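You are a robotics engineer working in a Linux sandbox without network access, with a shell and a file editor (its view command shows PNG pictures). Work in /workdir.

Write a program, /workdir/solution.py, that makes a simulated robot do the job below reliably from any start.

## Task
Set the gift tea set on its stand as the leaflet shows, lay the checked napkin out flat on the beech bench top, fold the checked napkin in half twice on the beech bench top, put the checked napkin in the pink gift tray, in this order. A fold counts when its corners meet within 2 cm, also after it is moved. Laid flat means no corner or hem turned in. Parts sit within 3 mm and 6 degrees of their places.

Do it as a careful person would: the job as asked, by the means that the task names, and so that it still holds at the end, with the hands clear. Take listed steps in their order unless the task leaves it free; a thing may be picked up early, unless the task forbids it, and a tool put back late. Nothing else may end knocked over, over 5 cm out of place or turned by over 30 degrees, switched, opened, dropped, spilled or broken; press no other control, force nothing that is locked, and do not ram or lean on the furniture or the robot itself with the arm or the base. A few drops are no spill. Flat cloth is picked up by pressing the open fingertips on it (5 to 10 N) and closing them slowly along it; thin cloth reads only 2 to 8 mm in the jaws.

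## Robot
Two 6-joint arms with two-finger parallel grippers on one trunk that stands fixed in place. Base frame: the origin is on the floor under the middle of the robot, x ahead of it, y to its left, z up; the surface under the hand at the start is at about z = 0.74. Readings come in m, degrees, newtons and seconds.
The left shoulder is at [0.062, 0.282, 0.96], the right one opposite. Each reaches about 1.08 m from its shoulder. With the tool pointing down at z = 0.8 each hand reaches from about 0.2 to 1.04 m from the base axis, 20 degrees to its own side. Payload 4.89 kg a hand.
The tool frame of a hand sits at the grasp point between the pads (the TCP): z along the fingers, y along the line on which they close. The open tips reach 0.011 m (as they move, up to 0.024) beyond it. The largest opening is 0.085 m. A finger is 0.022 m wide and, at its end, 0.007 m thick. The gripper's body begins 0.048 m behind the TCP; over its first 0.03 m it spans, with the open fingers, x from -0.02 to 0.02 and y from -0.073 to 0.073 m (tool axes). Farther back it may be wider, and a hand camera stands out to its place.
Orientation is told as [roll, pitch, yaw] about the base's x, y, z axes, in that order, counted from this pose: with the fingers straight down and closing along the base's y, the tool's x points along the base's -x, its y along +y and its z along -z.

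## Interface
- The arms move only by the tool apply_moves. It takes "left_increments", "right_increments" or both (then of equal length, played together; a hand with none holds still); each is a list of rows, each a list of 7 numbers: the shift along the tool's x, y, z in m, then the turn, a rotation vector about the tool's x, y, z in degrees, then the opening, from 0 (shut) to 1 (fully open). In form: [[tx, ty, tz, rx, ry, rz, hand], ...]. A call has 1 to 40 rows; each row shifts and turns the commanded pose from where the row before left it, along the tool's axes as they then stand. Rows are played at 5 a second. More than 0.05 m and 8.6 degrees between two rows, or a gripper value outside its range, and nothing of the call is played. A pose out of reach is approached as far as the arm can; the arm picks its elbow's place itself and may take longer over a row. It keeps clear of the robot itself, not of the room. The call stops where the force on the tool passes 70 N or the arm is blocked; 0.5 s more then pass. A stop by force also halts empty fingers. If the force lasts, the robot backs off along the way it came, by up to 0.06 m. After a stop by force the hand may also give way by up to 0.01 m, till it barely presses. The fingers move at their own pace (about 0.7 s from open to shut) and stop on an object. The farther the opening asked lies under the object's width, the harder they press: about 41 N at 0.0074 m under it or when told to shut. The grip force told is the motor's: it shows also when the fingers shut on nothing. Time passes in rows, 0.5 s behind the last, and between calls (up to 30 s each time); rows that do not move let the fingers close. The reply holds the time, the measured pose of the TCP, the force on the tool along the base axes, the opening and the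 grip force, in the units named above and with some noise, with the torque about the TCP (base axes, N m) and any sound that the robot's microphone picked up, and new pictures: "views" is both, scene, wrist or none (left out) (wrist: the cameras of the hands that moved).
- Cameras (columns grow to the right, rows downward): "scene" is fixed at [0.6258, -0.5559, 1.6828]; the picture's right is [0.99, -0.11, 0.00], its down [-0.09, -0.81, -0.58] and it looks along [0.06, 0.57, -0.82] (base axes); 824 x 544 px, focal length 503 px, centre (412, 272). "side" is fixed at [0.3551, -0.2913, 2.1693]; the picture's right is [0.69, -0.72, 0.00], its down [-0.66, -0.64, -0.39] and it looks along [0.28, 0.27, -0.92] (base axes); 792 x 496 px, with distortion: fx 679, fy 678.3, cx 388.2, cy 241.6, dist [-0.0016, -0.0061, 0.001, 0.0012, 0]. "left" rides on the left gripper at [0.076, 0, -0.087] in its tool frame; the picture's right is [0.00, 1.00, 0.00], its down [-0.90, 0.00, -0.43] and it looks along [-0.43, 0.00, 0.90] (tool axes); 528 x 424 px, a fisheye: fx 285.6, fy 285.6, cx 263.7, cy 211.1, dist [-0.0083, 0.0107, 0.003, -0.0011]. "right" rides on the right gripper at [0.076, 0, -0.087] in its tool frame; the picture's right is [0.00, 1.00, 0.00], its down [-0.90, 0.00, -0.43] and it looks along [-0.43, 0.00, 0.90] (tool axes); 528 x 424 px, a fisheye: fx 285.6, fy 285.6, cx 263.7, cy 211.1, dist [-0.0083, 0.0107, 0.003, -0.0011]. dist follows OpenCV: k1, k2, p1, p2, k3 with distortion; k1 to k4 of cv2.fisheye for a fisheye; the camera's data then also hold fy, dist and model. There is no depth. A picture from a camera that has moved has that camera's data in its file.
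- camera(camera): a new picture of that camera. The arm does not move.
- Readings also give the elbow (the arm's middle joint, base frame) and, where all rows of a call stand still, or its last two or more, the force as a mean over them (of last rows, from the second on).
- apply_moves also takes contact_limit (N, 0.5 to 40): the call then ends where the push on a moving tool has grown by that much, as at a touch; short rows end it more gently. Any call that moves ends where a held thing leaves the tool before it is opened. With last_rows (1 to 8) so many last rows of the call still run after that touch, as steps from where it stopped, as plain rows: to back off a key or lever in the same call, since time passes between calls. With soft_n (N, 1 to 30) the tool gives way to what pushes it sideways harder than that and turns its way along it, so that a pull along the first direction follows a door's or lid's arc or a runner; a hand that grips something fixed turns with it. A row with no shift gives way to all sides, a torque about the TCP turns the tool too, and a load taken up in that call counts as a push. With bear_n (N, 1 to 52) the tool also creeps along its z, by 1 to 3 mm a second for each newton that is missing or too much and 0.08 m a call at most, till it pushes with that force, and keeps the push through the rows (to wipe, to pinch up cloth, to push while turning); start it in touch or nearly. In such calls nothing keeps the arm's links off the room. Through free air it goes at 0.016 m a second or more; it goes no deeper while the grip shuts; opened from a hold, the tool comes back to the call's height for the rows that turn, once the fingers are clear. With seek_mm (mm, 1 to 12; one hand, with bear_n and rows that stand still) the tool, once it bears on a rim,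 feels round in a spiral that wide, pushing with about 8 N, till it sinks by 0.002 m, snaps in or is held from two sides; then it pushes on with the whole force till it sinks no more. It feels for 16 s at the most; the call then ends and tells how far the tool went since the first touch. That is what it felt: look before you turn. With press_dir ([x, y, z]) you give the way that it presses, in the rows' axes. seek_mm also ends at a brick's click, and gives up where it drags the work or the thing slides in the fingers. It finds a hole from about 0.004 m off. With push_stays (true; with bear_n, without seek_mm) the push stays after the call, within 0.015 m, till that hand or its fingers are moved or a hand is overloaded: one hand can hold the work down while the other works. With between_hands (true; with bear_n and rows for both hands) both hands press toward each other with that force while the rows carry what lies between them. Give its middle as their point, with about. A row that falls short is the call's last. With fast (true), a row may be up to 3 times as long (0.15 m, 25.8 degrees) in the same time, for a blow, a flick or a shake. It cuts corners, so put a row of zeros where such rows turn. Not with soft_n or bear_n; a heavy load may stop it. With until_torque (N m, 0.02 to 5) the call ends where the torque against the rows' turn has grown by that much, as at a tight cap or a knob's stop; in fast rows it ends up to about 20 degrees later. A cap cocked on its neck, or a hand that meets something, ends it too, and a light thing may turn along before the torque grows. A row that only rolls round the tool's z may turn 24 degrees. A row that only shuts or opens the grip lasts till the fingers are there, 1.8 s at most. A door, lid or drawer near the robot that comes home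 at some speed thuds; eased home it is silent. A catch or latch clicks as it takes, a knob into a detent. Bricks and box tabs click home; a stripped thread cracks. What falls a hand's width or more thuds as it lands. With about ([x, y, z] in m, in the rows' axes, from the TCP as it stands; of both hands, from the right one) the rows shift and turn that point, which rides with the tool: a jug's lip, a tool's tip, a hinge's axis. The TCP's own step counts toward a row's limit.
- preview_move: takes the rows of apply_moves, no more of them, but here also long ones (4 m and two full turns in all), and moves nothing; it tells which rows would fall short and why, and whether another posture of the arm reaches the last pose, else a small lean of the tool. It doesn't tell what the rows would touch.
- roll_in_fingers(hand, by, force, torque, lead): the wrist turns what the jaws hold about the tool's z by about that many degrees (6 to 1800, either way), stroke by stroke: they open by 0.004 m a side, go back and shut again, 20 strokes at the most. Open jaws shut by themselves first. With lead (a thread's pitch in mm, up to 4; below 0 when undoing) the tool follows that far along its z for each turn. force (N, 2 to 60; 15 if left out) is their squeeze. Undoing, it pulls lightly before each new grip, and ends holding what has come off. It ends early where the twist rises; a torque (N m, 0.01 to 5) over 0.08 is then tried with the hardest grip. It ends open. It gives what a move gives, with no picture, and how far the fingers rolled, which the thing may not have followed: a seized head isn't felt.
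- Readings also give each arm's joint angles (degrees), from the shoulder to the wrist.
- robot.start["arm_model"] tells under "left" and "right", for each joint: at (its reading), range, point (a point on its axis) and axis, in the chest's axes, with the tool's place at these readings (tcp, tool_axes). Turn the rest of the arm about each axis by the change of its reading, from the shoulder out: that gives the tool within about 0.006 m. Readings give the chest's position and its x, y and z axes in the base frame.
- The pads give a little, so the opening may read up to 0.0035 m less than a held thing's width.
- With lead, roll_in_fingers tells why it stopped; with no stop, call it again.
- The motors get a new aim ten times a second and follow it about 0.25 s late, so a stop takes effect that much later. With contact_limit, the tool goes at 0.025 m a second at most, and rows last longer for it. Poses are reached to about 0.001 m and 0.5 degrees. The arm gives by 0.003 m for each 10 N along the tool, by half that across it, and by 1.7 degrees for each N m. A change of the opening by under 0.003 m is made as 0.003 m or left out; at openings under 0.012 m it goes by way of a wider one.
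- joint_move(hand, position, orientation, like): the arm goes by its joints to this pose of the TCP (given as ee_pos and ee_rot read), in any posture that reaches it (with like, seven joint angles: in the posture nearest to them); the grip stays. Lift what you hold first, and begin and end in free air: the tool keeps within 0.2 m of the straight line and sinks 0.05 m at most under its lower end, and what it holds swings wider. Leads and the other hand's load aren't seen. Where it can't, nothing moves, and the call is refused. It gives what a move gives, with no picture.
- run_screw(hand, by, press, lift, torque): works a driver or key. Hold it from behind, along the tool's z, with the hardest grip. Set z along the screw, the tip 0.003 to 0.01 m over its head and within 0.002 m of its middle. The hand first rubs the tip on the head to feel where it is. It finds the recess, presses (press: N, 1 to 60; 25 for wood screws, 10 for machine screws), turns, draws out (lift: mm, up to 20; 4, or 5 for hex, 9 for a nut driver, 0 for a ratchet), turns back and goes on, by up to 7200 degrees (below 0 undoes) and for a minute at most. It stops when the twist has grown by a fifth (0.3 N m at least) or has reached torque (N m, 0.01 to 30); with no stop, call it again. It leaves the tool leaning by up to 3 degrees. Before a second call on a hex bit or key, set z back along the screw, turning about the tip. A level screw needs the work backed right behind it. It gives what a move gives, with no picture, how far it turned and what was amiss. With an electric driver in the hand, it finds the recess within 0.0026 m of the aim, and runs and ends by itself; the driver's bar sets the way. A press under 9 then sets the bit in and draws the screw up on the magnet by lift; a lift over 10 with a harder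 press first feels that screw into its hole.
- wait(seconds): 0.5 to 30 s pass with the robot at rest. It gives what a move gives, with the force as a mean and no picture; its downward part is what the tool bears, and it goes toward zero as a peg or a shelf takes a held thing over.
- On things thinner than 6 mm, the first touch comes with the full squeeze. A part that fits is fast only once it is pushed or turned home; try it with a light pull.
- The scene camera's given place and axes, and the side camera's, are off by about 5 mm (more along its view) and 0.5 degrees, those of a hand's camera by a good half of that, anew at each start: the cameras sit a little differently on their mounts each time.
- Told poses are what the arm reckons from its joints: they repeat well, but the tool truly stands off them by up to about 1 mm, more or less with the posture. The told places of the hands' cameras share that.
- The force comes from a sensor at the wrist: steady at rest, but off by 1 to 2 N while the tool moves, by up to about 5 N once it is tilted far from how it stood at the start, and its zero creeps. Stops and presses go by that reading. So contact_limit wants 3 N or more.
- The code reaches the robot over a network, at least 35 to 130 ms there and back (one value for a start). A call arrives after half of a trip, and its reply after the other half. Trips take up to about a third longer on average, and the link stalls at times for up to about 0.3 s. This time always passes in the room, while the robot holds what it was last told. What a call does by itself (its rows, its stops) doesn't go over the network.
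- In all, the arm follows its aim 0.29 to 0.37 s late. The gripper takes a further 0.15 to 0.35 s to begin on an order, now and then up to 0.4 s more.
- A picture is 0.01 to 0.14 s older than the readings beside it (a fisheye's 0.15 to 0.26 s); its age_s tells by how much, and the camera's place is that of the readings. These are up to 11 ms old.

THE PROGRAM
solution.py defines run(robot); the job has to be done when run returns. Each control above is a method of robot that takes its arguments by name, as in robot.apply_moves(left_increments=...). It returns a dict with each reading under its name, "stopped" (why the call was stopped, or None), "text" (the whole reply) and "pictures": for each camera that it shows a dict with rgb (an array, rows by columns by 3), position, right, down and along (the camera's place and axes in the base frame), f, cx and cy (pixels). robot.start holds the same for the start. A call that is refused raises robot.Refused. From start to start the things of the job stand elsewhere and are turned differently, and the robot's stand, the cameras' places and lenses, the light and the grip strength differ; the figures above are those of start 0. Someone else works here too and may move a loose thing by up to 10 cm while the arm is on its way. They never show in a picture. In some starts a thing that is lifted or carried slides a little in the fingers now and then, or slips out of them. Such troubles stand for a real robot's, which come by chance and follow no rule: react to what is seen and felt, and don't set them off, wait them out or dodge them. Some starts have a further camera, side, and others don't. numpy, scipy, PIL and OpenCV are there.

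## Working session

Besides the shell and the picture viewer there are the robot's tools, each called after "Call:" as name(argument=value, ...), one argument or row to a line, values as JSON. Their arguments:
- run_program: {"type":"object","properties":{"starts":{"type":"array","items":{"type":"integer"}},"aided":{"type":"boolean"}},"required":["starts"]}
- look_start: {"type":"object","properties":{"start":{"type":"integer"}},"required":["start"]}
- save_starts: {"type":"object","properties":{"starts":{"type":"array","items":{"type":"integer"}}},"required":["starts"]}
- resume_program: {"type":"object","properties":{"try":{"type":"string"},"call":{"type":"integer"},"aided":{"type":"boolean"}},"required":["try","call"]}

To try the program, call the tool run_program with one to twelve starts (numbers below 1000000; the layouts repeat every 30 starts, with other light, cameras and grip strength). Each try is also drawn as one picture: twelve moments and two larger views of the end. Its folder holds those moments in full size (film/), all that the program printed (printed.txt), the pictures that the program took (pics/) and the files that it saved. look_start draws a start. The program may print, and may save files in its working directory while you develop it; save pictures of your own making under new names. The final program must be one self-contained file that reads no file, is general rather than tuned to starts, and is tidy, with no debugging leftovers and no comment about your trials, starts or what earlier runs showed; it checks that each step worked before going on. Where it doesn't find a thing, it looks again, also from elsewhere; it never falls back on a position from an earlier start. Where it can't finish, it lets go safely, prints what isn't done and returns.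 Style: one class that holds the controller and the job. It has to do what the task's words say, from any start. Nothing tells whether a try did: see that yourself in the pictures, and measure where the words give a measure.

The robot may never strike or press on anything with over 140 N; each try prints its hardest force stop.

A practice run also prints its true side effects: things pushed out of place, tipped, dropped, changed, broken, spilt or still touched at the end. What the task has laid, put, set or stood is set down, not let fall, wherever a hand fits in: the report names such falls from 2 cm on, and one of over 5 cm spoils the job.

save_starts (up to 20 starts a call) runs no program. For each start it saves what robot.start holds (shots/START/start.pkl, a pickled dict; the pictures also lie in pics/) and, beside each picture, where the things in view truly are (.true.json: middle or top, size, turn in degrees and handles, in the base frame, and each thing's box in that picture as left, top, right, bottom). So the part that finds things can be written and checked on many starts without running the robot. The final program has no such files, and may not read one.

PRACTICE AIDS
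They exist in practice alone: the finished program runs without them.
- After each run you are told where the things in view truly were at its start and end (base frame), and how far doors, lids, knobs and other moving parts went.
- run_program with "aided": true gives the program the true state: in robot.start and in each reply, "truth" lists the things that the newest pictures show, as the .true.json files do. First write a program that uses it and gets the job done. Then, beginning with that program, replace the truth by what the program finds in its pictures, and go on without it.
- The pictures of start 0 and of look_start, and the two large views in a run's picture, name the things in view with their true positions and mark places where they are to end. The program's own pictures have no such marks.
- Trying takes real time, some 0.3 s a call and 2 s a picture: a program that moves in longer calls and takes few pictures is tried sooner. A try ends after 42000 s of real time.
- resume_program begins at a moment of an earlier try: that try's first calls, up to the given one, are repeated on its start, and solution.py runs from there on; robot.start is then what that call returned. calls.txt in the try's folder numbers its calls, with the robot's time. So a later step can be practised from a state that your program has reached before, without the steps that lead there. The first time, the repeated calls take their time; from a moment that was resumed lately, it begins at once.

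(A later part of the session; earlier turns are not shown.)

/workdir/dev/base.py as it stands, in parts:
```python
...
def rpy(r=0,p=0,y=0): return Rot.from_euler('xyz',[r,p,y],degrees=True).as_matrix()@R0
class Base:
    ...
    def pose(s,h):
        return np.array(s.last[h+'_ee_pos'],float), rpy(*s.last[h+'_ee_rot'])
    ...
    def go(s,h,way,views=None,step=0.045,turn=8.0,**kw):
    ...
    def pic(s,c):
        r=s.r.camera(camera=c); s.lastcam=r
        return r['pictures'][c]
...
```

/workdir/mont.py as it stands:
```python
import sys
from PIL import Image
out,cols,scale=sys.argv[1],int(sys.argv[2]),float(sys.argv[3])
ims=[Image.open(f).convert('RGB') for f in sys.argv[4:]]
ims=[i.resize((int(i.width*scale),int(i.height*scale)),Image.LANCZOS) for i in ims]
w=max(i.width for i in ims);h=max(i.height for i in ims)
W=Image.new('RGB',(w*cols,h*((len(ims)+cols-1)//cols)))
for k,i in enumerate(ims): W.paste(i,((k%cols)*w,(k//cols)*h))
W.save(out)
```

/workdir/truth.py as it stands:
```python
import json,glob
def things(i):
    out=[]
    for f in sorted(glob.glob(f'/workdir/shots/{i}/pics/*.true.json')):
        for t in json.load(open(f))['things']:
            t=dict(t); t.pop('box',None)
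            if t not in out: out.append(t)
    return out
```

View /workdir/v/a.png

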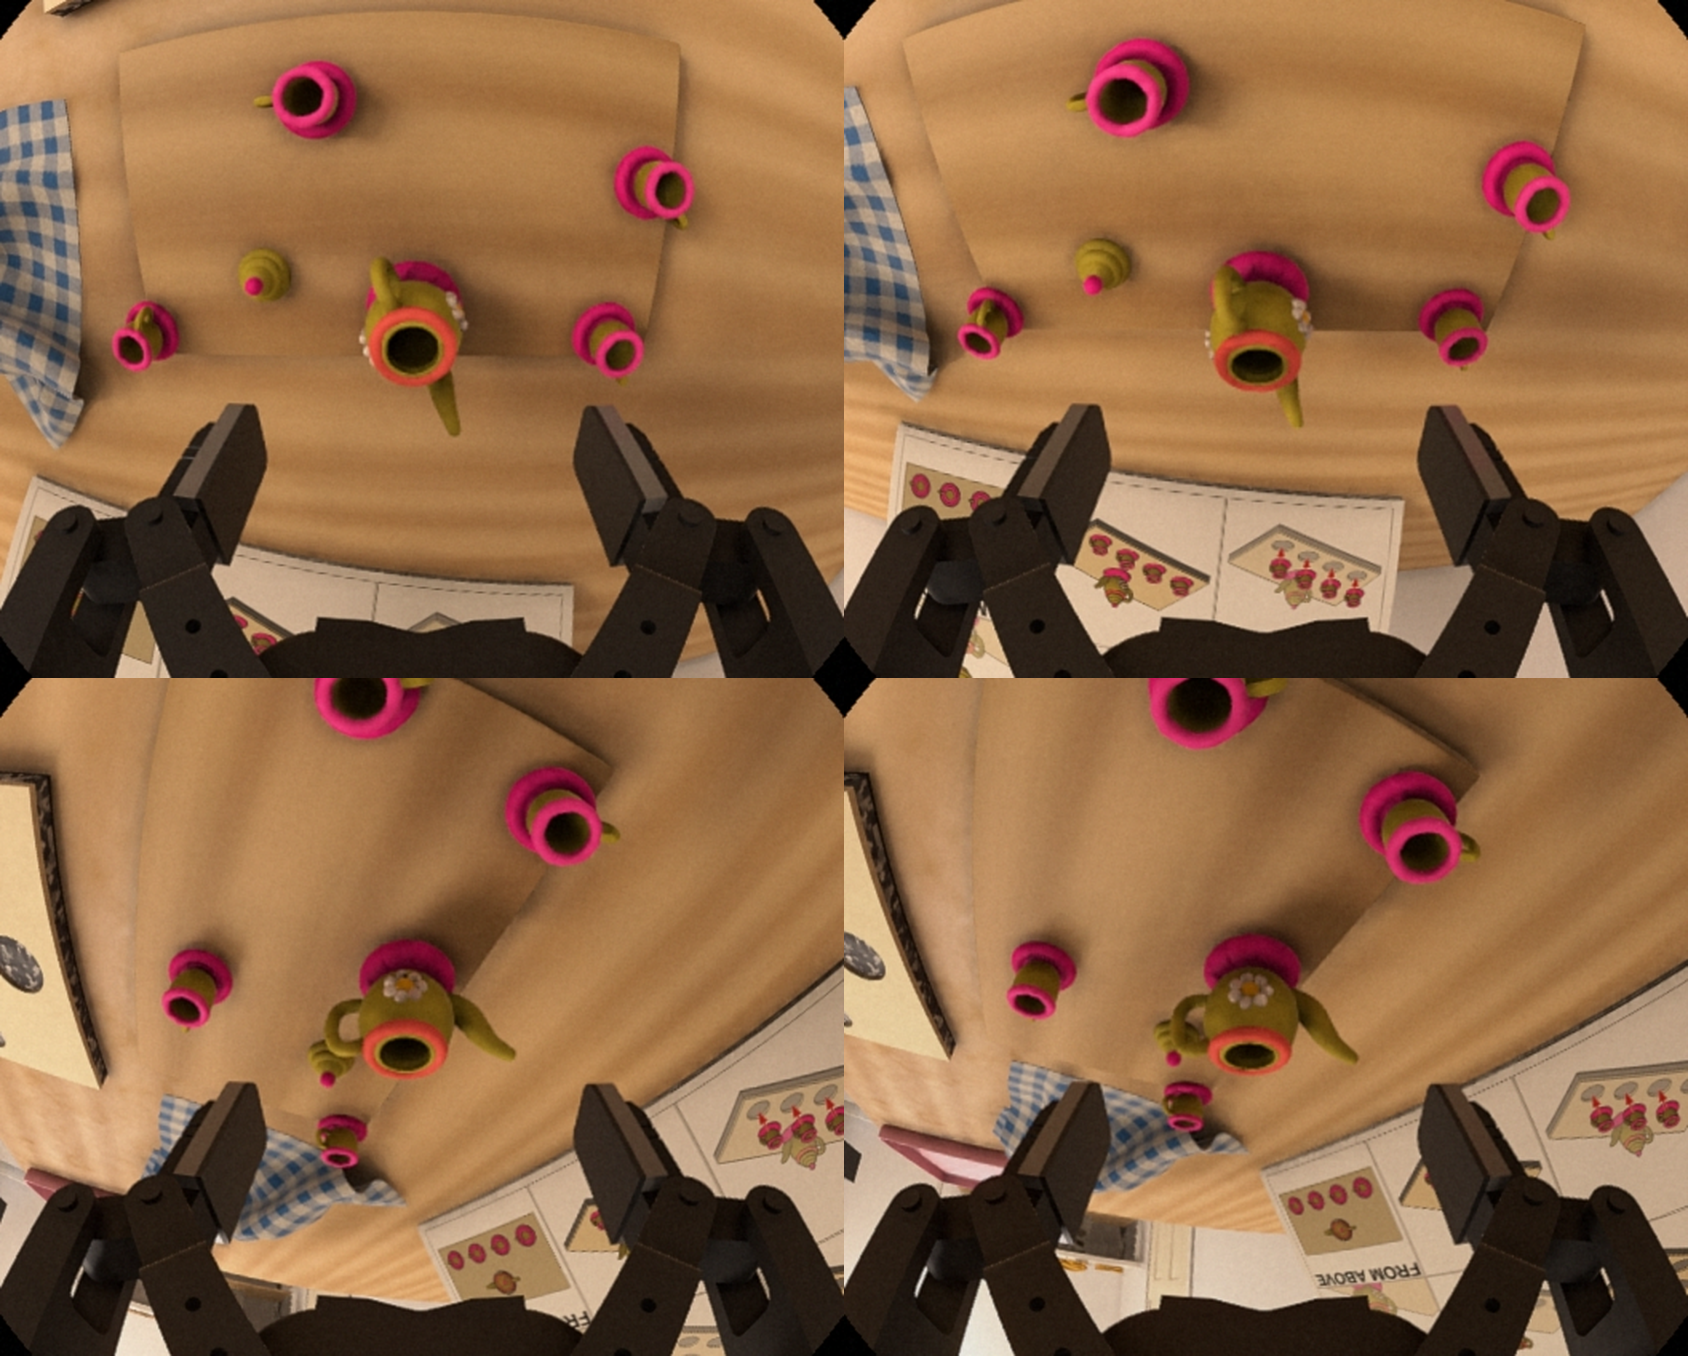

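View /workdir/v/b.png

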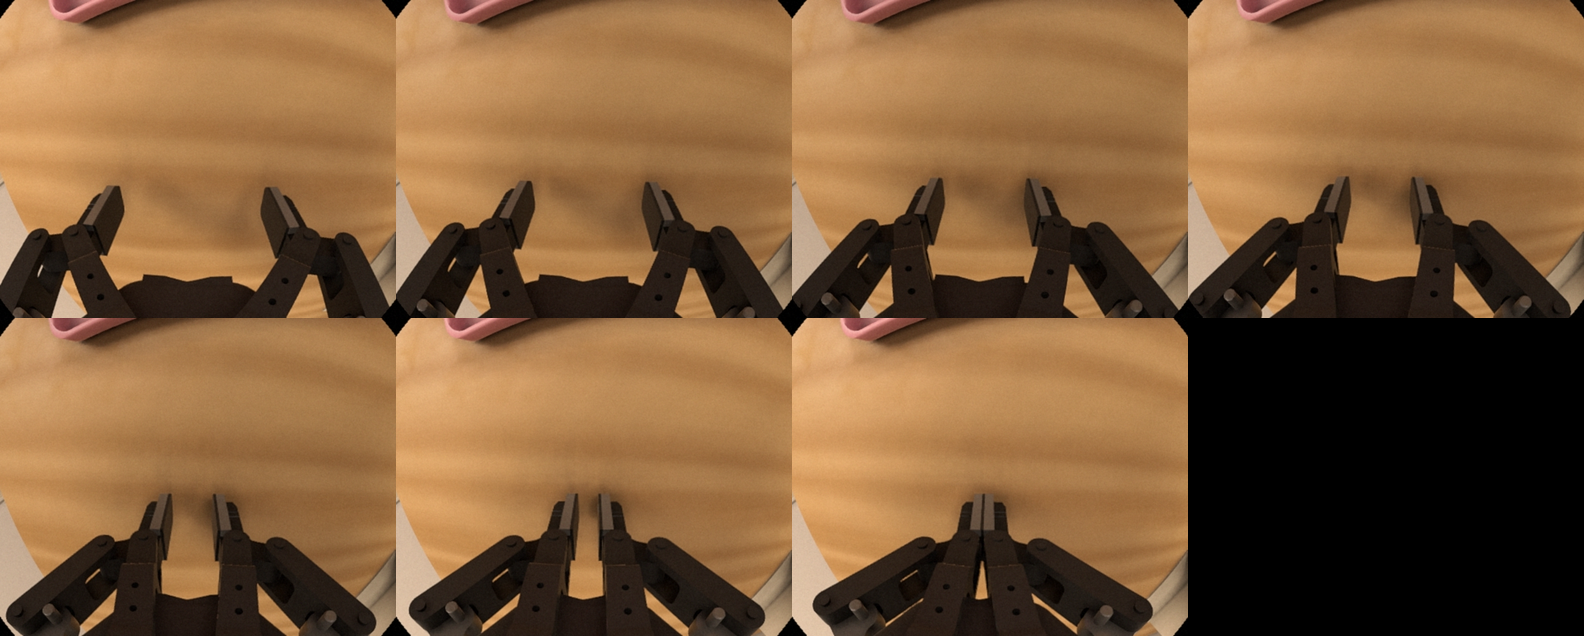

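```bash
cd /workdir; cat >> dev/base.py <<'E'
    def go2(s,wl,wr,views=None,step=0.045,turn=8.0,**kw):
        # same number of waypoints for both
        cur={h:(*s.pose(h),s.grip[h]) for h in ('left','right')}
        rows={'left':[],'right':[]}
        for a,c in zip(wl,wr):
            n=1; seg={}
            for h,w in (('left',a),('right',c)):
                p,R,g=cur[h]
                p1=p if w[0] is None else np.array(w[0],float); R1=R if w[1] is None else w[1]
                g1=g if len(w)<3 or w[2] is None else w[2]
                rv=Rot.from_matrix(R.T@R1).as_rotvec()
                n=max(n,int(np.ceil(np.linalg.norm(p1-p)/step)),int(np.ceil(np.degrees(np.linalg.norm(rv))/turn)),w[3] if len(w)>3 else 1)
                seg[h]=(p,R,g,p1,R1,g1,rv); cur[h]=(p1,R1,g1)
            for h in seg:
                p,R,g,p1,R1,g1,rv=seg[h]; Rk=R
                for k in range(n):
                    rows[h].append([float(x) for x in [*(Rk.T@((p1-p)/n)),*np.degrees(rv/n),g+(g1-g)*(k+1)/n]])
                    Rk=Rk@Rot.from_rotvec(rv/n).as_matrix()
        for i in range(0,len(rows['left']),40):
            s.last=s.r.apply_moves(left_increments=rows['left'][i:i+40],right_increments=rows['right'][i:i+40],**kw)
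            if s.last['stopped']: print('stopped',s.last['stopped']); break
        for h in cur: s.grip[h]=cur[h][2]
        return s.last
    def say(s,h,tag=''):
        r=s.last; print(tag,h,r['time_s'],r[h+'_ee_pos'],r[h+'_ee_rot'],'F',r[h+'_contact_force'],'open',r[h+'_opening'],r[h+'_gripper_force'],'real',round(time.time()-T0))
    def nap(s,cam='scene'):
        r=s.r.camera(camera=cam)
        t=[t for t in r['truth'] if t['name']=='checked napkin']
        if t: print('NAP',{k:t[0][k] for k in ('own_corners','lies_open','top_z') if k in t[0]}); return t[0]
    def pinch(s,h,xy,yaw,g=0.4,n=8,force=7):
        R=rpy(0,0,yaw)
        s.go(h,[([xy[0],xy[1],0.83],R,g),([xy[0],xy[1],0.772],R,g)])
        s.go(h,[([xy[0],xy[1],0.755],R,g)],step=0.003,contact_limit=3); s.say(h,'touch')
        s.go(h,[(None,None,g,3),(None,None,0.0,n),(None,None,0.0,3)],bear_n=force); s.say(h,'shut')
T0=time.time()
E
cat > dev/e3.py <<'E'
def run(robot):
    b=Base(robot)
    n=b.nap(); C=np.array(n['own_corners'])
    b.go('left',[([0.66,0.08,0.95],rpy(0,25,0))]); b.pic('left')
    c=C[3][:2]+[0.015,-0.015]
    b.pinch('left',c,45)
    b.pic('left')
    b.go('left',[([c[0],c[1],0.80],None)],step=0.02); b.say('left','lift'); b.pic('left'); b.nap()
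    b.go('left',[([0.6,0.0,1.0],None),([0.6,0.0,1.22],None)],step=0.03); b.say('left','lift'); b.nap(); b.pic('side')
    b.go('right',[([0.62,-0.3,1.0],rpy(0,-65,90))]); b.pic('right'); b.say('right')
    b.go('left',[(None,rpy(0,0,-45))]); b.nap();  b.pic('right')
E
cat dev/base.py dev/e3.py > solution.py
```

```text
(no output)
```

Call:
run_program(
  starts=[6],
  aided=true,
)

```text
start 6: the program ran to its end; ended at 24 s after 18 calls; force stops 0; side effects: ts napkin is still touched; picture: runs/006_start6/film.png
truly, at the start (base frame, m): tea set stand middle [0.449, 0.228, 0.747], turned -83.0 degrees; gift teapot middle [0.669, 0.306, 0.777], turned 25.0 degrees; coiled teapot lid middle [0.652, 0.243, 0.759], turned -90.0 degrees; gift teacup middle [0.679, 0.387, 0.764], turned 22.0 degrees; gift teacup middle [0.612, 0.398, 0.764], turned 37.0 degrees; gift teacup middle [0.584, 0.267, 0.764], turned -90.0 degrees; gift teacup middle [0.676, 0.182, 0.764], turned 152.0 degrees; checked napkin middle [0.623, 0.036, 0.759], its own corners [[0.548, 0.037, 0.741], [0.649, -0.01, 0.748], [0.777, 0.048, 0.741], [0.561, 0.136, 0.741]], 32% lying open; beech bench top top [0.73, 0.195, 0.74], turned -90.0 degrees; tray top [0.484, -0.244, 0.744], turned -76.0 degrees; pink gift tray middle [0.484, -0.244, 0.751], turned -76.0 degrees; board of tea things middle [0.62, 0.295, 0.746], turned -90.0 degrees
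truly, at the end (base frame, m): tea set stand middle [0.449, 0.228, 0.747], turned -83.0 degrees; gift teapot middle [0.669, 0.306, 0.777], turned 25.0 degrees; coiled teapot lid middle [0.652, 0.243, 0.759], turned -90.0 degrees; gift teacup middle [0.679, 0.387, 0.764], turned 22.0 degrees; gift teacup middle [0.612, 0.398, 0.764], turned 37.0 degrees; gift teacup middle [0.584, 0.267, 0.764], turned -90.0 degrees; gift teacup middle [0.676, 0.182, 0.764], turned 152.0 degrees; checked napkin middle [0.593, 0.004, 1.021], its own corners [[0.516, 0.059, 0.969], [0.615, 0.046, 0.836], [0.559, -0.031, 0.958], [0.604, 0.003, 1.187]], 15% lying open; beech bench top top [0.73, 0.195, 0.74], turned -90.0 degrees; tray top [0.484, -0.244, 0.744], turned -76.0 degrees; pink gift tray middle [0.484, -0.244, 0.751], turned -76.0 degrees
NAP {'own_corners': [[0.548, 0.037, 0.741], [0.649, -0.01, 0.748], [0.777, 0.048, 0.741], [0.561, 0.136, 0.741]], 'lies_open': 0.32, 'top_z': 0.801}
stopped stopped in row 5 (left hand): the force on the tool changed by as much as was asked; the commanded pose now lies on the row's line, as far along as the tool got
touch left 6.5 [0.5769, 0.1214, 0.7644] [0.0, 0.1, 45.0] F [0.1, 0.0, 1.3] open 0.0335 0.3 real 9
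shut left 10.8 [0.5764, 0.1212, 0.7652] [-0.2, -0.4, 45.0] F [0.5, 1.0, 6.9] open 0.002 30.6 real 21
lift left 12.0 [0.5762, 0.1213, 0.7974] [-0.2, -0.3, 45.0] F [0.2, -0.2, -0.3] open 0.002 31.0 real 26
NAP {'own_corners': [[0.542, 0.037, 0.741], [0.649, -0.011, 0.748], [0.777, 0.046, 0.741], [0.572, 0.123, 0.765]], 'lies_open': 0.35, 'top_z': 0.794}
lift left 16.1 [0.6004, -0.0001, 1.2193] [-0.2, -0.3, 45.0] F [0.0, 0.2, -0.5] open 0.002 30.4 real 42
NAP {'own_corners': [[0.541, -0.071, 0.967], [0.566, 0.012, 0.835], [0.665, -0.031, 0.96], [0.597, 0.002, 1.187]], 'lies_open': 0.15, 'top_z': 1.206}
 right 20.0 [0.6202, -0.3005, 1.0003] [-0.4, -65.3, 90.3] F [-1.6, -0.7, -3.8] open 0.0852 0.0 real 56
NAP {'own_corners': [[0.522, 0.064, 0.969], [0.615, 0.047, 0.836], [0.556, -0.028, 0.959], [0.604, 0.003, 1.187]], 'lies_open': 0.15, 'top_z': 1.207}
```

```bash
cd /workdir; P=runs/006_start6/pics; ls $P | grep png | tr '\n' ' '; python3 mont.py v/a.png 3 1.0 $(ls $P/*_left.png | tail -3) $(ls $P/*_right.png | tail -2); python3 mont.py v/b.png 2 0.9 $(ls $P/*_scene.png | tail -3) $(ls $P/*_side.png | tail -1)
```

```text
000_left.png 000_right.png 000_scene.png 000_side.png 001_scene.png 003_left.png 008_left.png 011_left.png 012_scene.png 014_scene.png 015_side.png 017_right.png 020_scene.png 021_right.png 
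```

View /workdir/v/a.png

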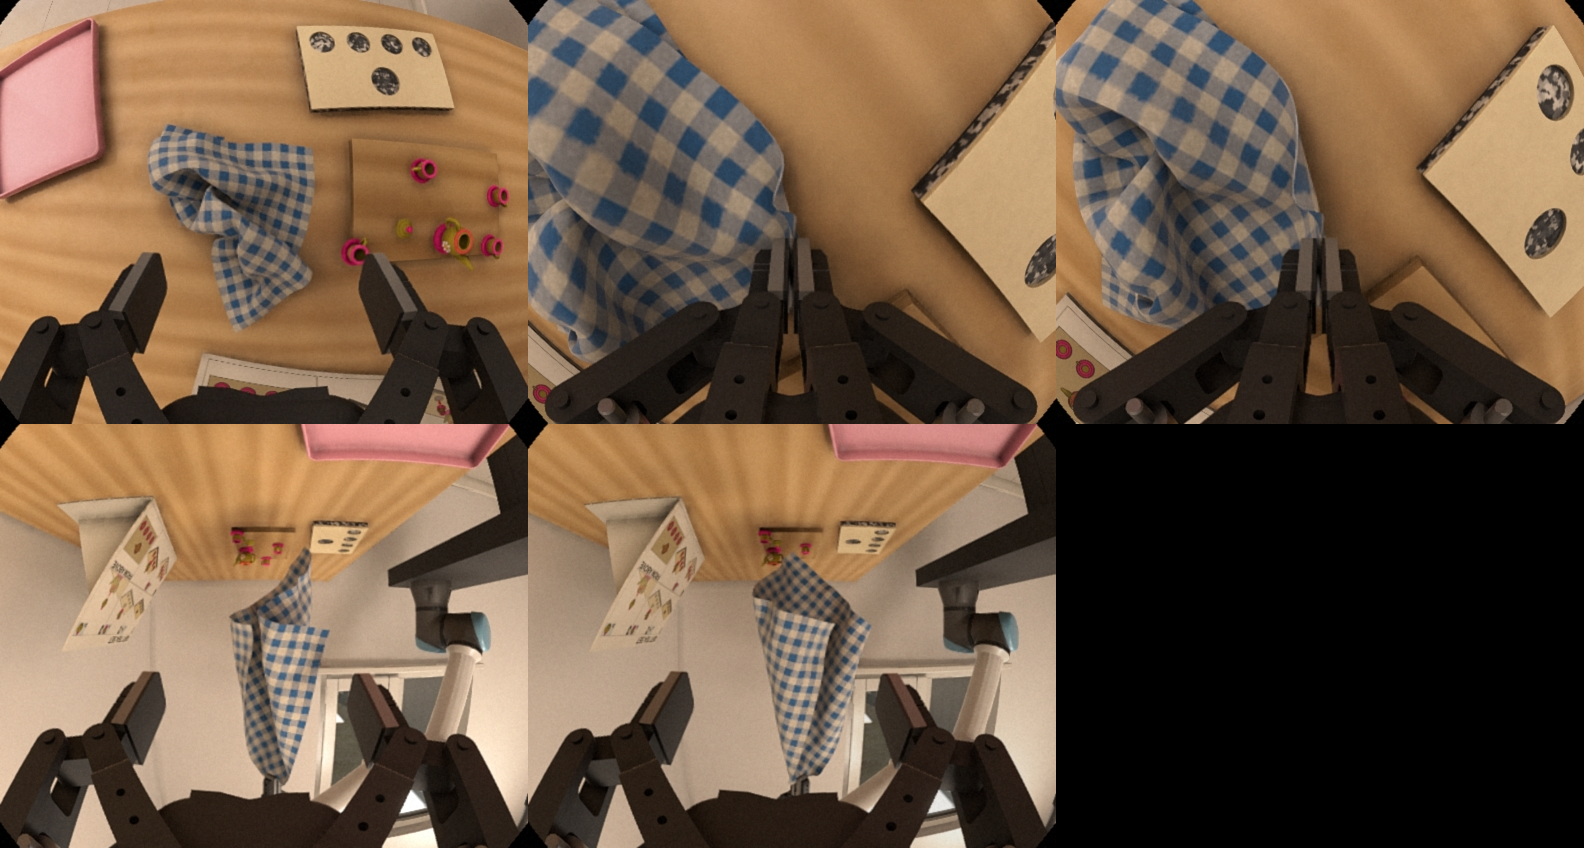

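View /workdir/v/b.png

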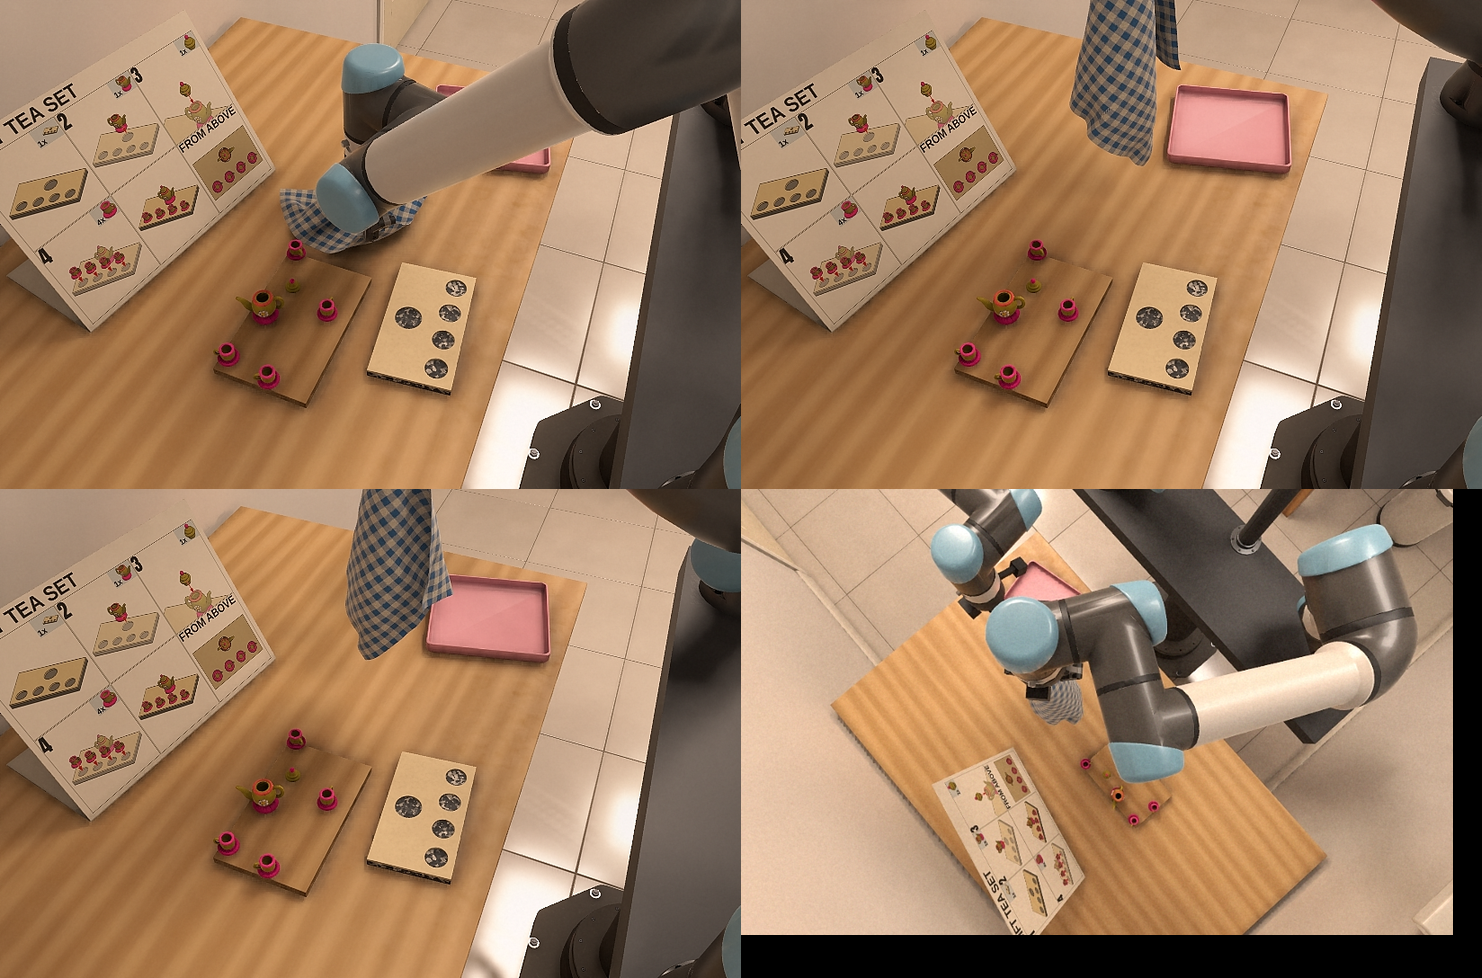

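```bash
cd /workdir; cat > dev/e4.py <<'E'
def run(robot):
    b=Base(robot)
    n=b.nap(); C=np.array(n['own_corners'])
    d=np.array(n['centre'][:2])-C[3][:2]; 
    d=np.array([1,-1])/2**.5
    c=C[3][:2]+0.012*d
    b.pinch('left',c,45,g=0.4)
    b.pic('left')
    for yaw in (0,90,180-1,-90):
        b.go('left',[([c[0],c[1],0.85],None),([0.66,-0.05,1.0],None),([0.72,-0.2,1.14],None),(None,rpy(0,0,0)),(None,rpy(0,0,yaw*0.9))],step=0.04)
        b.go('left',[([0.72,-0.2,1.10],None),([0.70,-0.14,0.98],None),([0.66,-0.02,0.85],None),([0.63,0.08,0.775],None),([0.62,0.11,0.775],None)],step=0.03)
        b.say('left'); c=[0.62,0.11]
        b.go('right',[([0.72,-0.16,0.98],rpy(0,25,0))]); b.nap('right')
        b.go('right',[([0.55,-0.35,1.05],rpy(0,0,0))])
E
cat dev/base.py dev/e4.py > solution.py
```

```text
(no output)
```

Call:
run_program(
  starts=[6,36],
  aided=true,
)

```text
start 6: the program ran to its end; ended at 51 s after 27 calls; force stops 0; side effects: ts napkin is still touched; picture: runs/007_start6/film.png
truly, at the start (base frame, m): tea set stand middle [0.449, 0.228, 0.747], turned -83.0 degrees; gift teapot middle [0.669, 0.306, 0.777], turned 25.0 degrees; coiled teapot lid middle [0.652, 0.243, 0.759], turned -90.0 degrees; gift teacup middle [0.679, 0.387, 0.764], turned 22.0 degrees; gift teacup middle [0.612, 0.398, 0.764], turned 37.0 degrees; gift teacup middle [0.584, 0.267, 0.764], turned -90.0 degrees; gift teacup middle [0.676, 0.182, 0.764], turned 152.0 degrees; checked napkin middle [0.623, 0.036, 0.759], its own corners [[0.548, 0.037, 0.741], [0.649, -0.01, 0.748], [0.777, 0.048, 0.741], [0.561, 0.136, 0.741]], 32% lying open; beech bench top top [0.73, 0.195, 0.74], turned -90.0 degrees; tray top [0.484, -0.244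, 0.744], turned -76.0 degrees; pink gift tray middle [0.484, -0.244, 0.751], turned -76.0 degrees; board of tea things middle [0.62, 0.295, 0.746], turned -90.0 degrees
truly, at the end (base frame, m): tea set stand middle [0.449, 0.228, 0.747], turned -83.0 degrees; gift teapot middle [0.669, 0.306, 0.777], turned 25.0 degrees; coiled teapot lid middle [0.652, 0.243, 0.759], turned -90.0 degrees; gift teacup middle [0.679, 0.387, 0.764], turned 22.0 degrees; gift teacup middle [0.612, 0.398, 0.764], turned 37.0 degrees; gift teacup middle [0.584, 0.267, 0.764], turned -90.0 degrees; gift teacup middle [0.676, 0.182, 0.764], turned 152.0 degrees; checked napkin middle [0.695, -0.14, 0.873], its own corners [[0.623, -0.156, 0.814], [0.699, -0.084, 0.741], [0.754, -0.157, 0.815], [0.696, -0.141, 1.056]], 15% lying open; beech bench top top [0.73, 0.195, 0.74], turned -90.0 degrees; tray top [0.484, -0.244, 0.744], turned -76.0 degrees; pink gift tray middle [0.484, -0.244, 0.751], turned -76.0 degrees
NAP {'own_corners': [[0.548, 0.037, 0.741], [0.649, -0.01, 0.748], [0.777, 0.048, 0.741], [0.561, 0.136, 0.741]], 'lies_open': 0.32, 'top_z': 0.801}
stopped stopped in row 5 (left hand): the force on the tool changed by as much as was asked; the commanded pose now lies on the row's line, as far along as the tool got
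touch left 4.3 [0.5695, 0.1275, 0.7646] [-0.2, 0.1, 45.0] F [-0.2, 0.4, 1.1] open 0.0335 0.1 real 6
shut left 9.8 [0.5702, 0.1274, 0.7653] [-0.1, 0.2, 44.9] F [-1.0, -0.8, 6.9] open 0.002 30.6 real 21
 left 14.3 [0.6956, -0.1388, 1.0792] [-0.7, 1.1, 44.6] F [2.1, 6.7, 2.2] open 0.002 30.9 real 33
NAP {'own_corners': [[0.632, -0.125, 0.801], [0.684, -0.074, 0.741], [0.736, -0.153, 0.794], [0.692, -0.126, 1.041]], 'lies_open': 0.16, 'top_z': 1.054}
 left 22.5 [0.6942, -0.1398, 1.083] [-0.9, -0.1, 45.0] F [0.0, 0.1, -0.2] open 0.002 31.2 real 57
NAP {'own_corners': [[0.655, -0.111, 0.807], [0.705, -0.081, 0.741], [0.745, -0.163, 0.81], [0.698, -0.131, 1.053]], 'lies_open': 0.14, 'top_z': 1.066}
 left 35.0 [0.6948, -0.1428, 1.0834] [-0.8, 1.1, 106.3] F [0.0, 0.0, -0.4] open 0.002 31.2 real 90
NAP {'own_corners': [[0.648, -0.204, 0.815], [0.702, -0.095, 0.741], [0.738, -0.141, 0.814], [0.693, -0.144, 1.055]], 'lies_open': 0.14, 'top_z': 1.068}
 left 46.7 [0.6969, -0.142, 1.0859] [-1.8, 0.2, 62.4] F [0.0, 0.0, -0.2] open 0.002 31.2 real 121
NAP {'own_corners': [[0.622, -0.157, 0.816], [0.699, -0.084, 0.741], [0.757, -0.156, 0.813], [0.699, -0.139, 1.056]], 'lies_open': 0.15, 'top_z': 1.069}

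start 36: the program ran to its end; ended at 53 s after 27 calls; force stops 0; side effects: ts napkin is still touched; picture: runs/007_start36/film.png
truly, at the start (base frame, m): tea set stand middle [0.449, 0.228, 0.747], turned -83.0 degrees; gift teapot middle [0.669, 0.306, 0.777], turned 25.0 degrees; coiled teapot lid middle [0.652, 0.243, 0.759], turned -90.0 degrees; gift teacup middle [0.679, 0.387, 0.764], turned 22.0 degrees; gift teacup middle [0.612, 0.398, 0.764], turned 37.0 degrees; gift teacup middle [0.584, 0.267, 0.764], turned -90.0 degrees; gift teacup middle [0.676, 0.182, 0.764], turned 152.0 degrees; checked napkin middle [0.623, 0.036, 0.759], its own corners [[0.548, 0.037, 0.741], [0.649, -0.01, 0.748], [0.777, 0.048, 0.741], [0.561, 0.136, 0.741]], 32% lying open; beech bench top top [0.73, 0.195, 0.74], turned -90.0 degrees; tray top [0.484, -0.244, 0.744], turned -76.0 degrees; board of tea things middle [0.62, 0.295, 0.746], turned -90.0 degrees; pink gift tray middle [0.484, -0.244, 0.751], turned -76.0 degrees
truly, at the end (base frame, m): tea set stand middle [0.449, 0.228, 0.747], turned -83.0 degrees; gift teapot middle [0.669, 0.306, 0.777], turned 25.0 degrees; coiled teapot lid middle [0.652, 0.243, 0.759], turned -90.0 degrees; gift teacup middle [0.679, 0.387, 0.764], turned 22.0 degrees; gift teacup middle [0.612, 0.398, 0.764], turned 37.0 degrees; gift teacup middle [0.584, 0.267, 0.764], turned -90.0 degrees; gift teacup middle [0.676, 0.182, 0.764], turned 152.0 degrees; checked napkin middle [0.697, -0.138, 0.873], its own corners [[0.631, -0.16, 0.809], [0.704, -0.089, 0.741], [0.754, -0.154, 0.816], [0.694, -0.14, 1.055]], 15% lying open; beech bench top top [0.73, 0.195, 0.74], turned -90.0 degrees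; tray top [0.484, -0.244, 0.744], turned -76.0 degrees; pink gift tray middle [0.484, -0.244, 0.751], turned -76.0 degrees
NAP {'own_corners': [[0.548, 0.037, 0.741], [0.649, -0.01, 0.748], [0.777, 0.048, 0.741], [0.561, 0.136, 0.741]], 'lies_open': 0.32, 'top_z': 0.801}
stopped stopped in row 5 (left hand): the force on the tool changed by as much as was asked; the commanded pose now lies on the row's line, as far along as the tool got
touch left 4.1 [0.5695, 0.1272, 0.7644] [0.1, 0.0, 44.8] F [0.5, 0.0, 1.9] open 0.0341 0.4 real 6
shut left 12.7 [0.5699, 0.1273, 0.7651] [-0.3, -0.2, 45.2] F [-0.3, -0.1, 6.8] open 0.0021 5.3 real 31
 left 17.4 [0.695, -0.1394, 1.0789] [-0.5, -0.2, 45.2] F [0.6, 0.1, 1.4] open 0.0021 5.4 real 47
NAP {'own_corners': [[0.636, -0.159, 0.802], [0.714, -0.086, 0.741], [0.752, -0.177, 0.812], [0.694, -0.136, 1.049]], 'lies_open': 0.15, 'top_z': 1.064}
 left 26.2 [0.6952, -0.1396, 1.083] [-1.0, -0.1, 45.2] F [-0.2, -0.6, 0.3] open 0.0021 5.4 real 74
NAP {'own_corners': [[0.671, -0.11, 0.806], [0.735, -0.095, 0.741], [0.741, -0.167, 0.815], [0.7, -0.128, 1.051]], 'lies_open': 0.15, 'top_z': 1.068}
 left 38.6 [0.6955, -0.1423, 1.0844] [-1.0, 1.1, 106.3] F [-0.8, -0.6, -0.1] open 0.0021 5.2 real 110
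NAP {'own_corners': [[0.662, -0.199, 0.81], [0.704, -0.091, 0.741], [0.739, -0.134, 0.815], [0.692, -0.143, 1.055]], 'lies_open': 0.15, 'top_z': 1.069}
 left 49.8 [0.6969, -0.1432, 1.0857] [-1.9, 0.6, 62.5] F [-0.5, 0.2, 0.9] open 0.0021 5.6 real 144
NAP {'own_corners': [[0.631, -0.159, 0.809], [0.704, -0.089, 0.741], [0.766, -0.15, 0.815], [0.698, -0.138, 1.054]], 'lies_open': 0.15, 'top_z': 1.069}
```

```bash
cd /workdir; cat > dev/kin.py <<'E'
import numpy as np, pickle
from scipy.spatial.transform import Rotation as Rot
R0 = np.diag([-1.0, 1.0, -1.0])
def rpy(r=0,p=0,y=0): return Rot.from_euler('xyz',[r,p,y],degrees=True).as_matrix()@R0
def fk(m,q):
    R=np.eye(3); t=np.zeros(3)
    for j in range(7):
        a=np.array(m['axis'][j])
        if not a.any(): continue
        Rj=Rot.from_rotvec(a/np.linalg.norm(a)*np.radians(q[j]-m['at'][j])).as_matrix(); p=np.array(m['point'][j])
        t=t+R@(p-Rj@p); R=R@Rj
    return R@np.array(m['tcp'])+t+[0,0,0.96], R@np.array(m['tool_axes']).T
def ik(side,p,R):
    # side +1 left, -1 right
    z=R[:,2]; w=p-0.242*z-np.array([0.06,0.42*side,0.96])
    r=np.hypot(w[0],w[1])
    pan=np.arctan2(w[1],w[0])+side*np.arcsin(0.134/r)
    e=np.array([np.cos(pan),np.sin(pan),0]); n=np.array([-e[1],e[0],0])
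    a5=np.cross(z,n); s=np.linalg.norm(a5); a5=a5/s
    u=w@e-0.1*(a5@e); v=w[2]-0.1*a5[2]
    d=np.hypot(u,v); c=(d*d-0.425**2-0.392**2)/(2*0.425*0.392)
    el=np.arccos(c); sh=np.arctan2(u,v)-np.arctan2(0.392*np.sin(el),0.425+0.392*np.cos(el))
    w1=sh+el+np.arctan2(a5[2],a5@e)
    w2=np.arccos(-side*(z@n))
    w3=-side*np.arctan2(-R[:,1]@a5,-R[:,0]@a5)*-1
    return np.degrees([-side*pan,sh,0,el,w1,w2,w3])
if __name__=='__main__':
    s=pickle.load(open('/workdir/shots/0/start.pkl','rb'))
    rng=np.random.default_rng(0)
    np.set_printoptions(precision=1,suppress=True)
    for h,side in (('left',1),('right',-1)):
        m=s['arm_model'][h]
        for k in range(5):
            q=np.array(m['at'])+rng.uniform(-40,40,7)*[1,1,0,1,1,1,2]*(k>0)
            p,R=fk(m,q); print(h,q,ik(side,p,R))
E
python3 dev/kin.py; python3 - <<'E'
import pickle
for i in range(0,40,4):
    s=pickle.load(open(f'/workdir/shots/{i}/start.pkl','rb'))
    print(s['chest position'],s['arm_model']['left']['point'][0],s['arm_model']['right']['point'][0],s['left_ee_pos'],s['right_ee_pos'],s['left_ee_rot'],s['pictures']['left']['f'],s['pictures']['left']['rgb'].shape,s['pictures']['left'].get('model'),s['pictures']['right']['f'],s['pictures']['right'].get('dist'))
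E
```

```text
left [ -0.9   1.9   0.  110.6 112.6  90.   -0.9] [ -0.9   1.9   0.  110.6 112.6  90.   -0.9]
left [ 17.5   5.4   0.  135.9  72.8 118.6 -75.5] [ 17.5   5.4   0.  135.9  72.8 118.6 -75.5]
left [ 17.5 -24.    0.  113.9  96.6  83.8 -76.3] [ 17.5 -24.    0.  113.9  96.6  83.8 -76.3]
left [-30.9  15.6   0.  119.9 103.3 129.8  76.1] [-30.9  15.6   0.  119.8 103.3 129.8  76.1]
left [ 14.   14.    0.  101.7  83.4 107.7   3.2] [ 14.   14.    0.  101.7  83.4 107.7   3.2]
right [ 13.6   7.1   0.  102.9 110.1  90.   13.6] [ 13.6   7.1   0.  102.9 110.1  90.   13.6]
right [ 21.2  -5.9   0.  134.1  88.2  99.9 -52.9] [ 21.2  -5.9   0.  134.2  88.3  99.9 -52.9]
right [ 40.2  30.1   0.  133.   74.8  76.9 -42.3] [ 40.2  30.1   0.  133.   74.8  76.9 -42.3]
right [  9.6  30.8   0.   67.1 102.4  65.9 -51.9] [  9.6  30.8   0.   67.1 102.4  65.9 -51.9]
right [ 20.   -9.    0.   78.9 145.4  79.2 -49.5] [ 20.   -9.    0.   78.9 145.4  79.2 -49.5]
[-0.0001, -0.0001, 0.96] [0.06, 0.42, 0.0] [0.06, -0.42, 0.0] [0.5384, 0.2932, 0.9927] [0.5349, -0.1672, 1.0054] [0.0, 0.0, 0.0] 285.6 (424, 528, 3) fisheye 285.6 [-0.0083  0.0107  0.003  -0.0011]
[0.0001, -0.0001, 0.96] [0.06, 0.42, 0.0] [0.06, -0.42, 0.0] [0.6831, 0.3875, 1.0799] [0.5382, -0.1558, 1.0471] [0.0, 0.0, 0.0] 285.6 (424, 528, 3) fisheye 285.6 [-0.0083  0.0107  0.003  -0.0011]
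[0.0, 0.0, 0.96] [0.06, 0.42, 0.0] [0.06, -0.42, 0.0] [0.6775, 0.4067, 1.0685] [0.5338, -0.1704, 1.0484] [0.0, -0.1, 0.0] 285.6 (424, 528, 3) fisheye 285.6 [-0.0083  0.0107  0.003  -0.0011]
[0.0001, -0.0001, 0.9601] [0.06, 0.42, 0.0] [0.06, -0.42, 0.0] [0.4108, 0.5999, 0.9907] [0.6762, -0.3319, 1.0078] [-0.1, 0.0, 0.1] 285.6 (424, 528, 3) fisheye 285.6 [-0.0083  0.0107  0.003  -0.0011]
[-0.0, 0.0001, 0.9601] [0.06, 0.42, 0.0] [0.06, -0.42, 0.0] [0.6474, 0.3725, 0.9922] [0.5467, -0.1232, 1.0857] [0.0, 0.1, 0.0] 285.6 (424, 528, 3) fisheye 285.6 [-0.0083  0.0107  0.003  -0.0011]
[0.0, 0.0001, 0.9601] [0.06, 0.42, 0.0] [0.06, -0.42, 0.0] [0.6383, 0.3519, 1.0488] [0.5263, -0.1935, 1.0835] [0.0, 0.0, 0.1] 285.6 (424, 528, 3) fisheye 285.6 [-0.0083  0.0107  0.003  -0.0011]
[0.0001, 0.0, 0.9599] [0.06, 0.42, 0.0] [0.06, -0.42, 0.0] [0.6227, 0.3889, 1.0695] [0.5365, -0.1622, 1.041] [0.0, 0.0, 0.0] 285.6 (424, 528, 3) fisheye 285.6 [-0.0083  0.0107  0.003  -0.0011]
[0.0002, 0.0001, 0.9599] [0.06, 0.42, 0.0] [0.06, -0.42, 0.0] [0.6631, 0.2327, 1.0647] [0.507, -0.2393, 1.0457] [0.0, 0.0, 0.0] 285.6 (424, 528, 3) fisheye 285.6 [-0.0083  0.0107  0.003  -0.0011]
[0.0001, -0.0001, 0.9601] [0.06, 0.42, 0.0] [0.06, -0.42, 0.0] [0.5702, 0.3281, 0.9829] [0.5835, -0.2789, 1.0036] [0.0, 0.0, -0.1] 285.6 (424, 528, 3) fisheye 285.6 [-0.0083  0.0107  0.003  -0.0011]
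[0.0001, 0.0001, 0.9602] [0.06, 0.42, 0.0] [0.06, -0.42, 0.0] [0.5293, 0.3229, 0.9907] [0.5412, -0.1436, 1.0792] [0.0, 0.0, 0.0] 285.6 (424, 528, 3) fisheye 285.6 [-0.0083  0.0107  0.003  -0.0011]
```

```bash
cd /workdir; python3 - <<'E'
from truth import *
import numpy as np, cv2
S=300
def P(x,y): return (int((0.7-y)*S*0.85),int((1.15-x)*S*0.85))
W=np.full((5*230,6*320,3),255,np.uint8)
for i in range(30):
    im=np.full((230,320,3),255,np.uint8)
    T=things(i)+(things(i+30) if i<10 else [])
    for t in T:
        c=t.get('centre',t.get('top'))
        if t['name']=='checked napkin':
            cv2.polylines(im,[np.array([P(*q[:2]) for q in t['corners']])],True,(255,0,0)); continue
        a=np.radians(t['yaw']); u=np.array([np.cos(a),np.sin(a)]); v=np.array([-u[1],u[0]])
        pts=[np.array(c[:2])+u*t['size'][0]/2*a+v*t['size'][1]/2*b for a,b in((1,1),(1,-1),(-1,-1),(-1,1))]
        cv2.polylines(im,[np.array([P(*q) for q in pts])],True,(0,0,0) if 'gift t' not in t['name'] else (200,0,200))
    for y in (0.42,-0.42): cv2.circle(im,P(0.06,y),int(0.9*S*.85),(0,180,0))
    cv2.putText(im,str(i),(5,20),0,0.6,(0,0,255))
    cv2.rectangle(im,(0,160),(int(.25*S*.85),160+int(.25*S*.85)),(0,128,255))
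    W[(i//6)*230:(i//6+1)*230,(i%6)*320:(i%6+1)*320]=im
cv2.imwrite('v/a.png',W)
E
```

```text
(no output)
```

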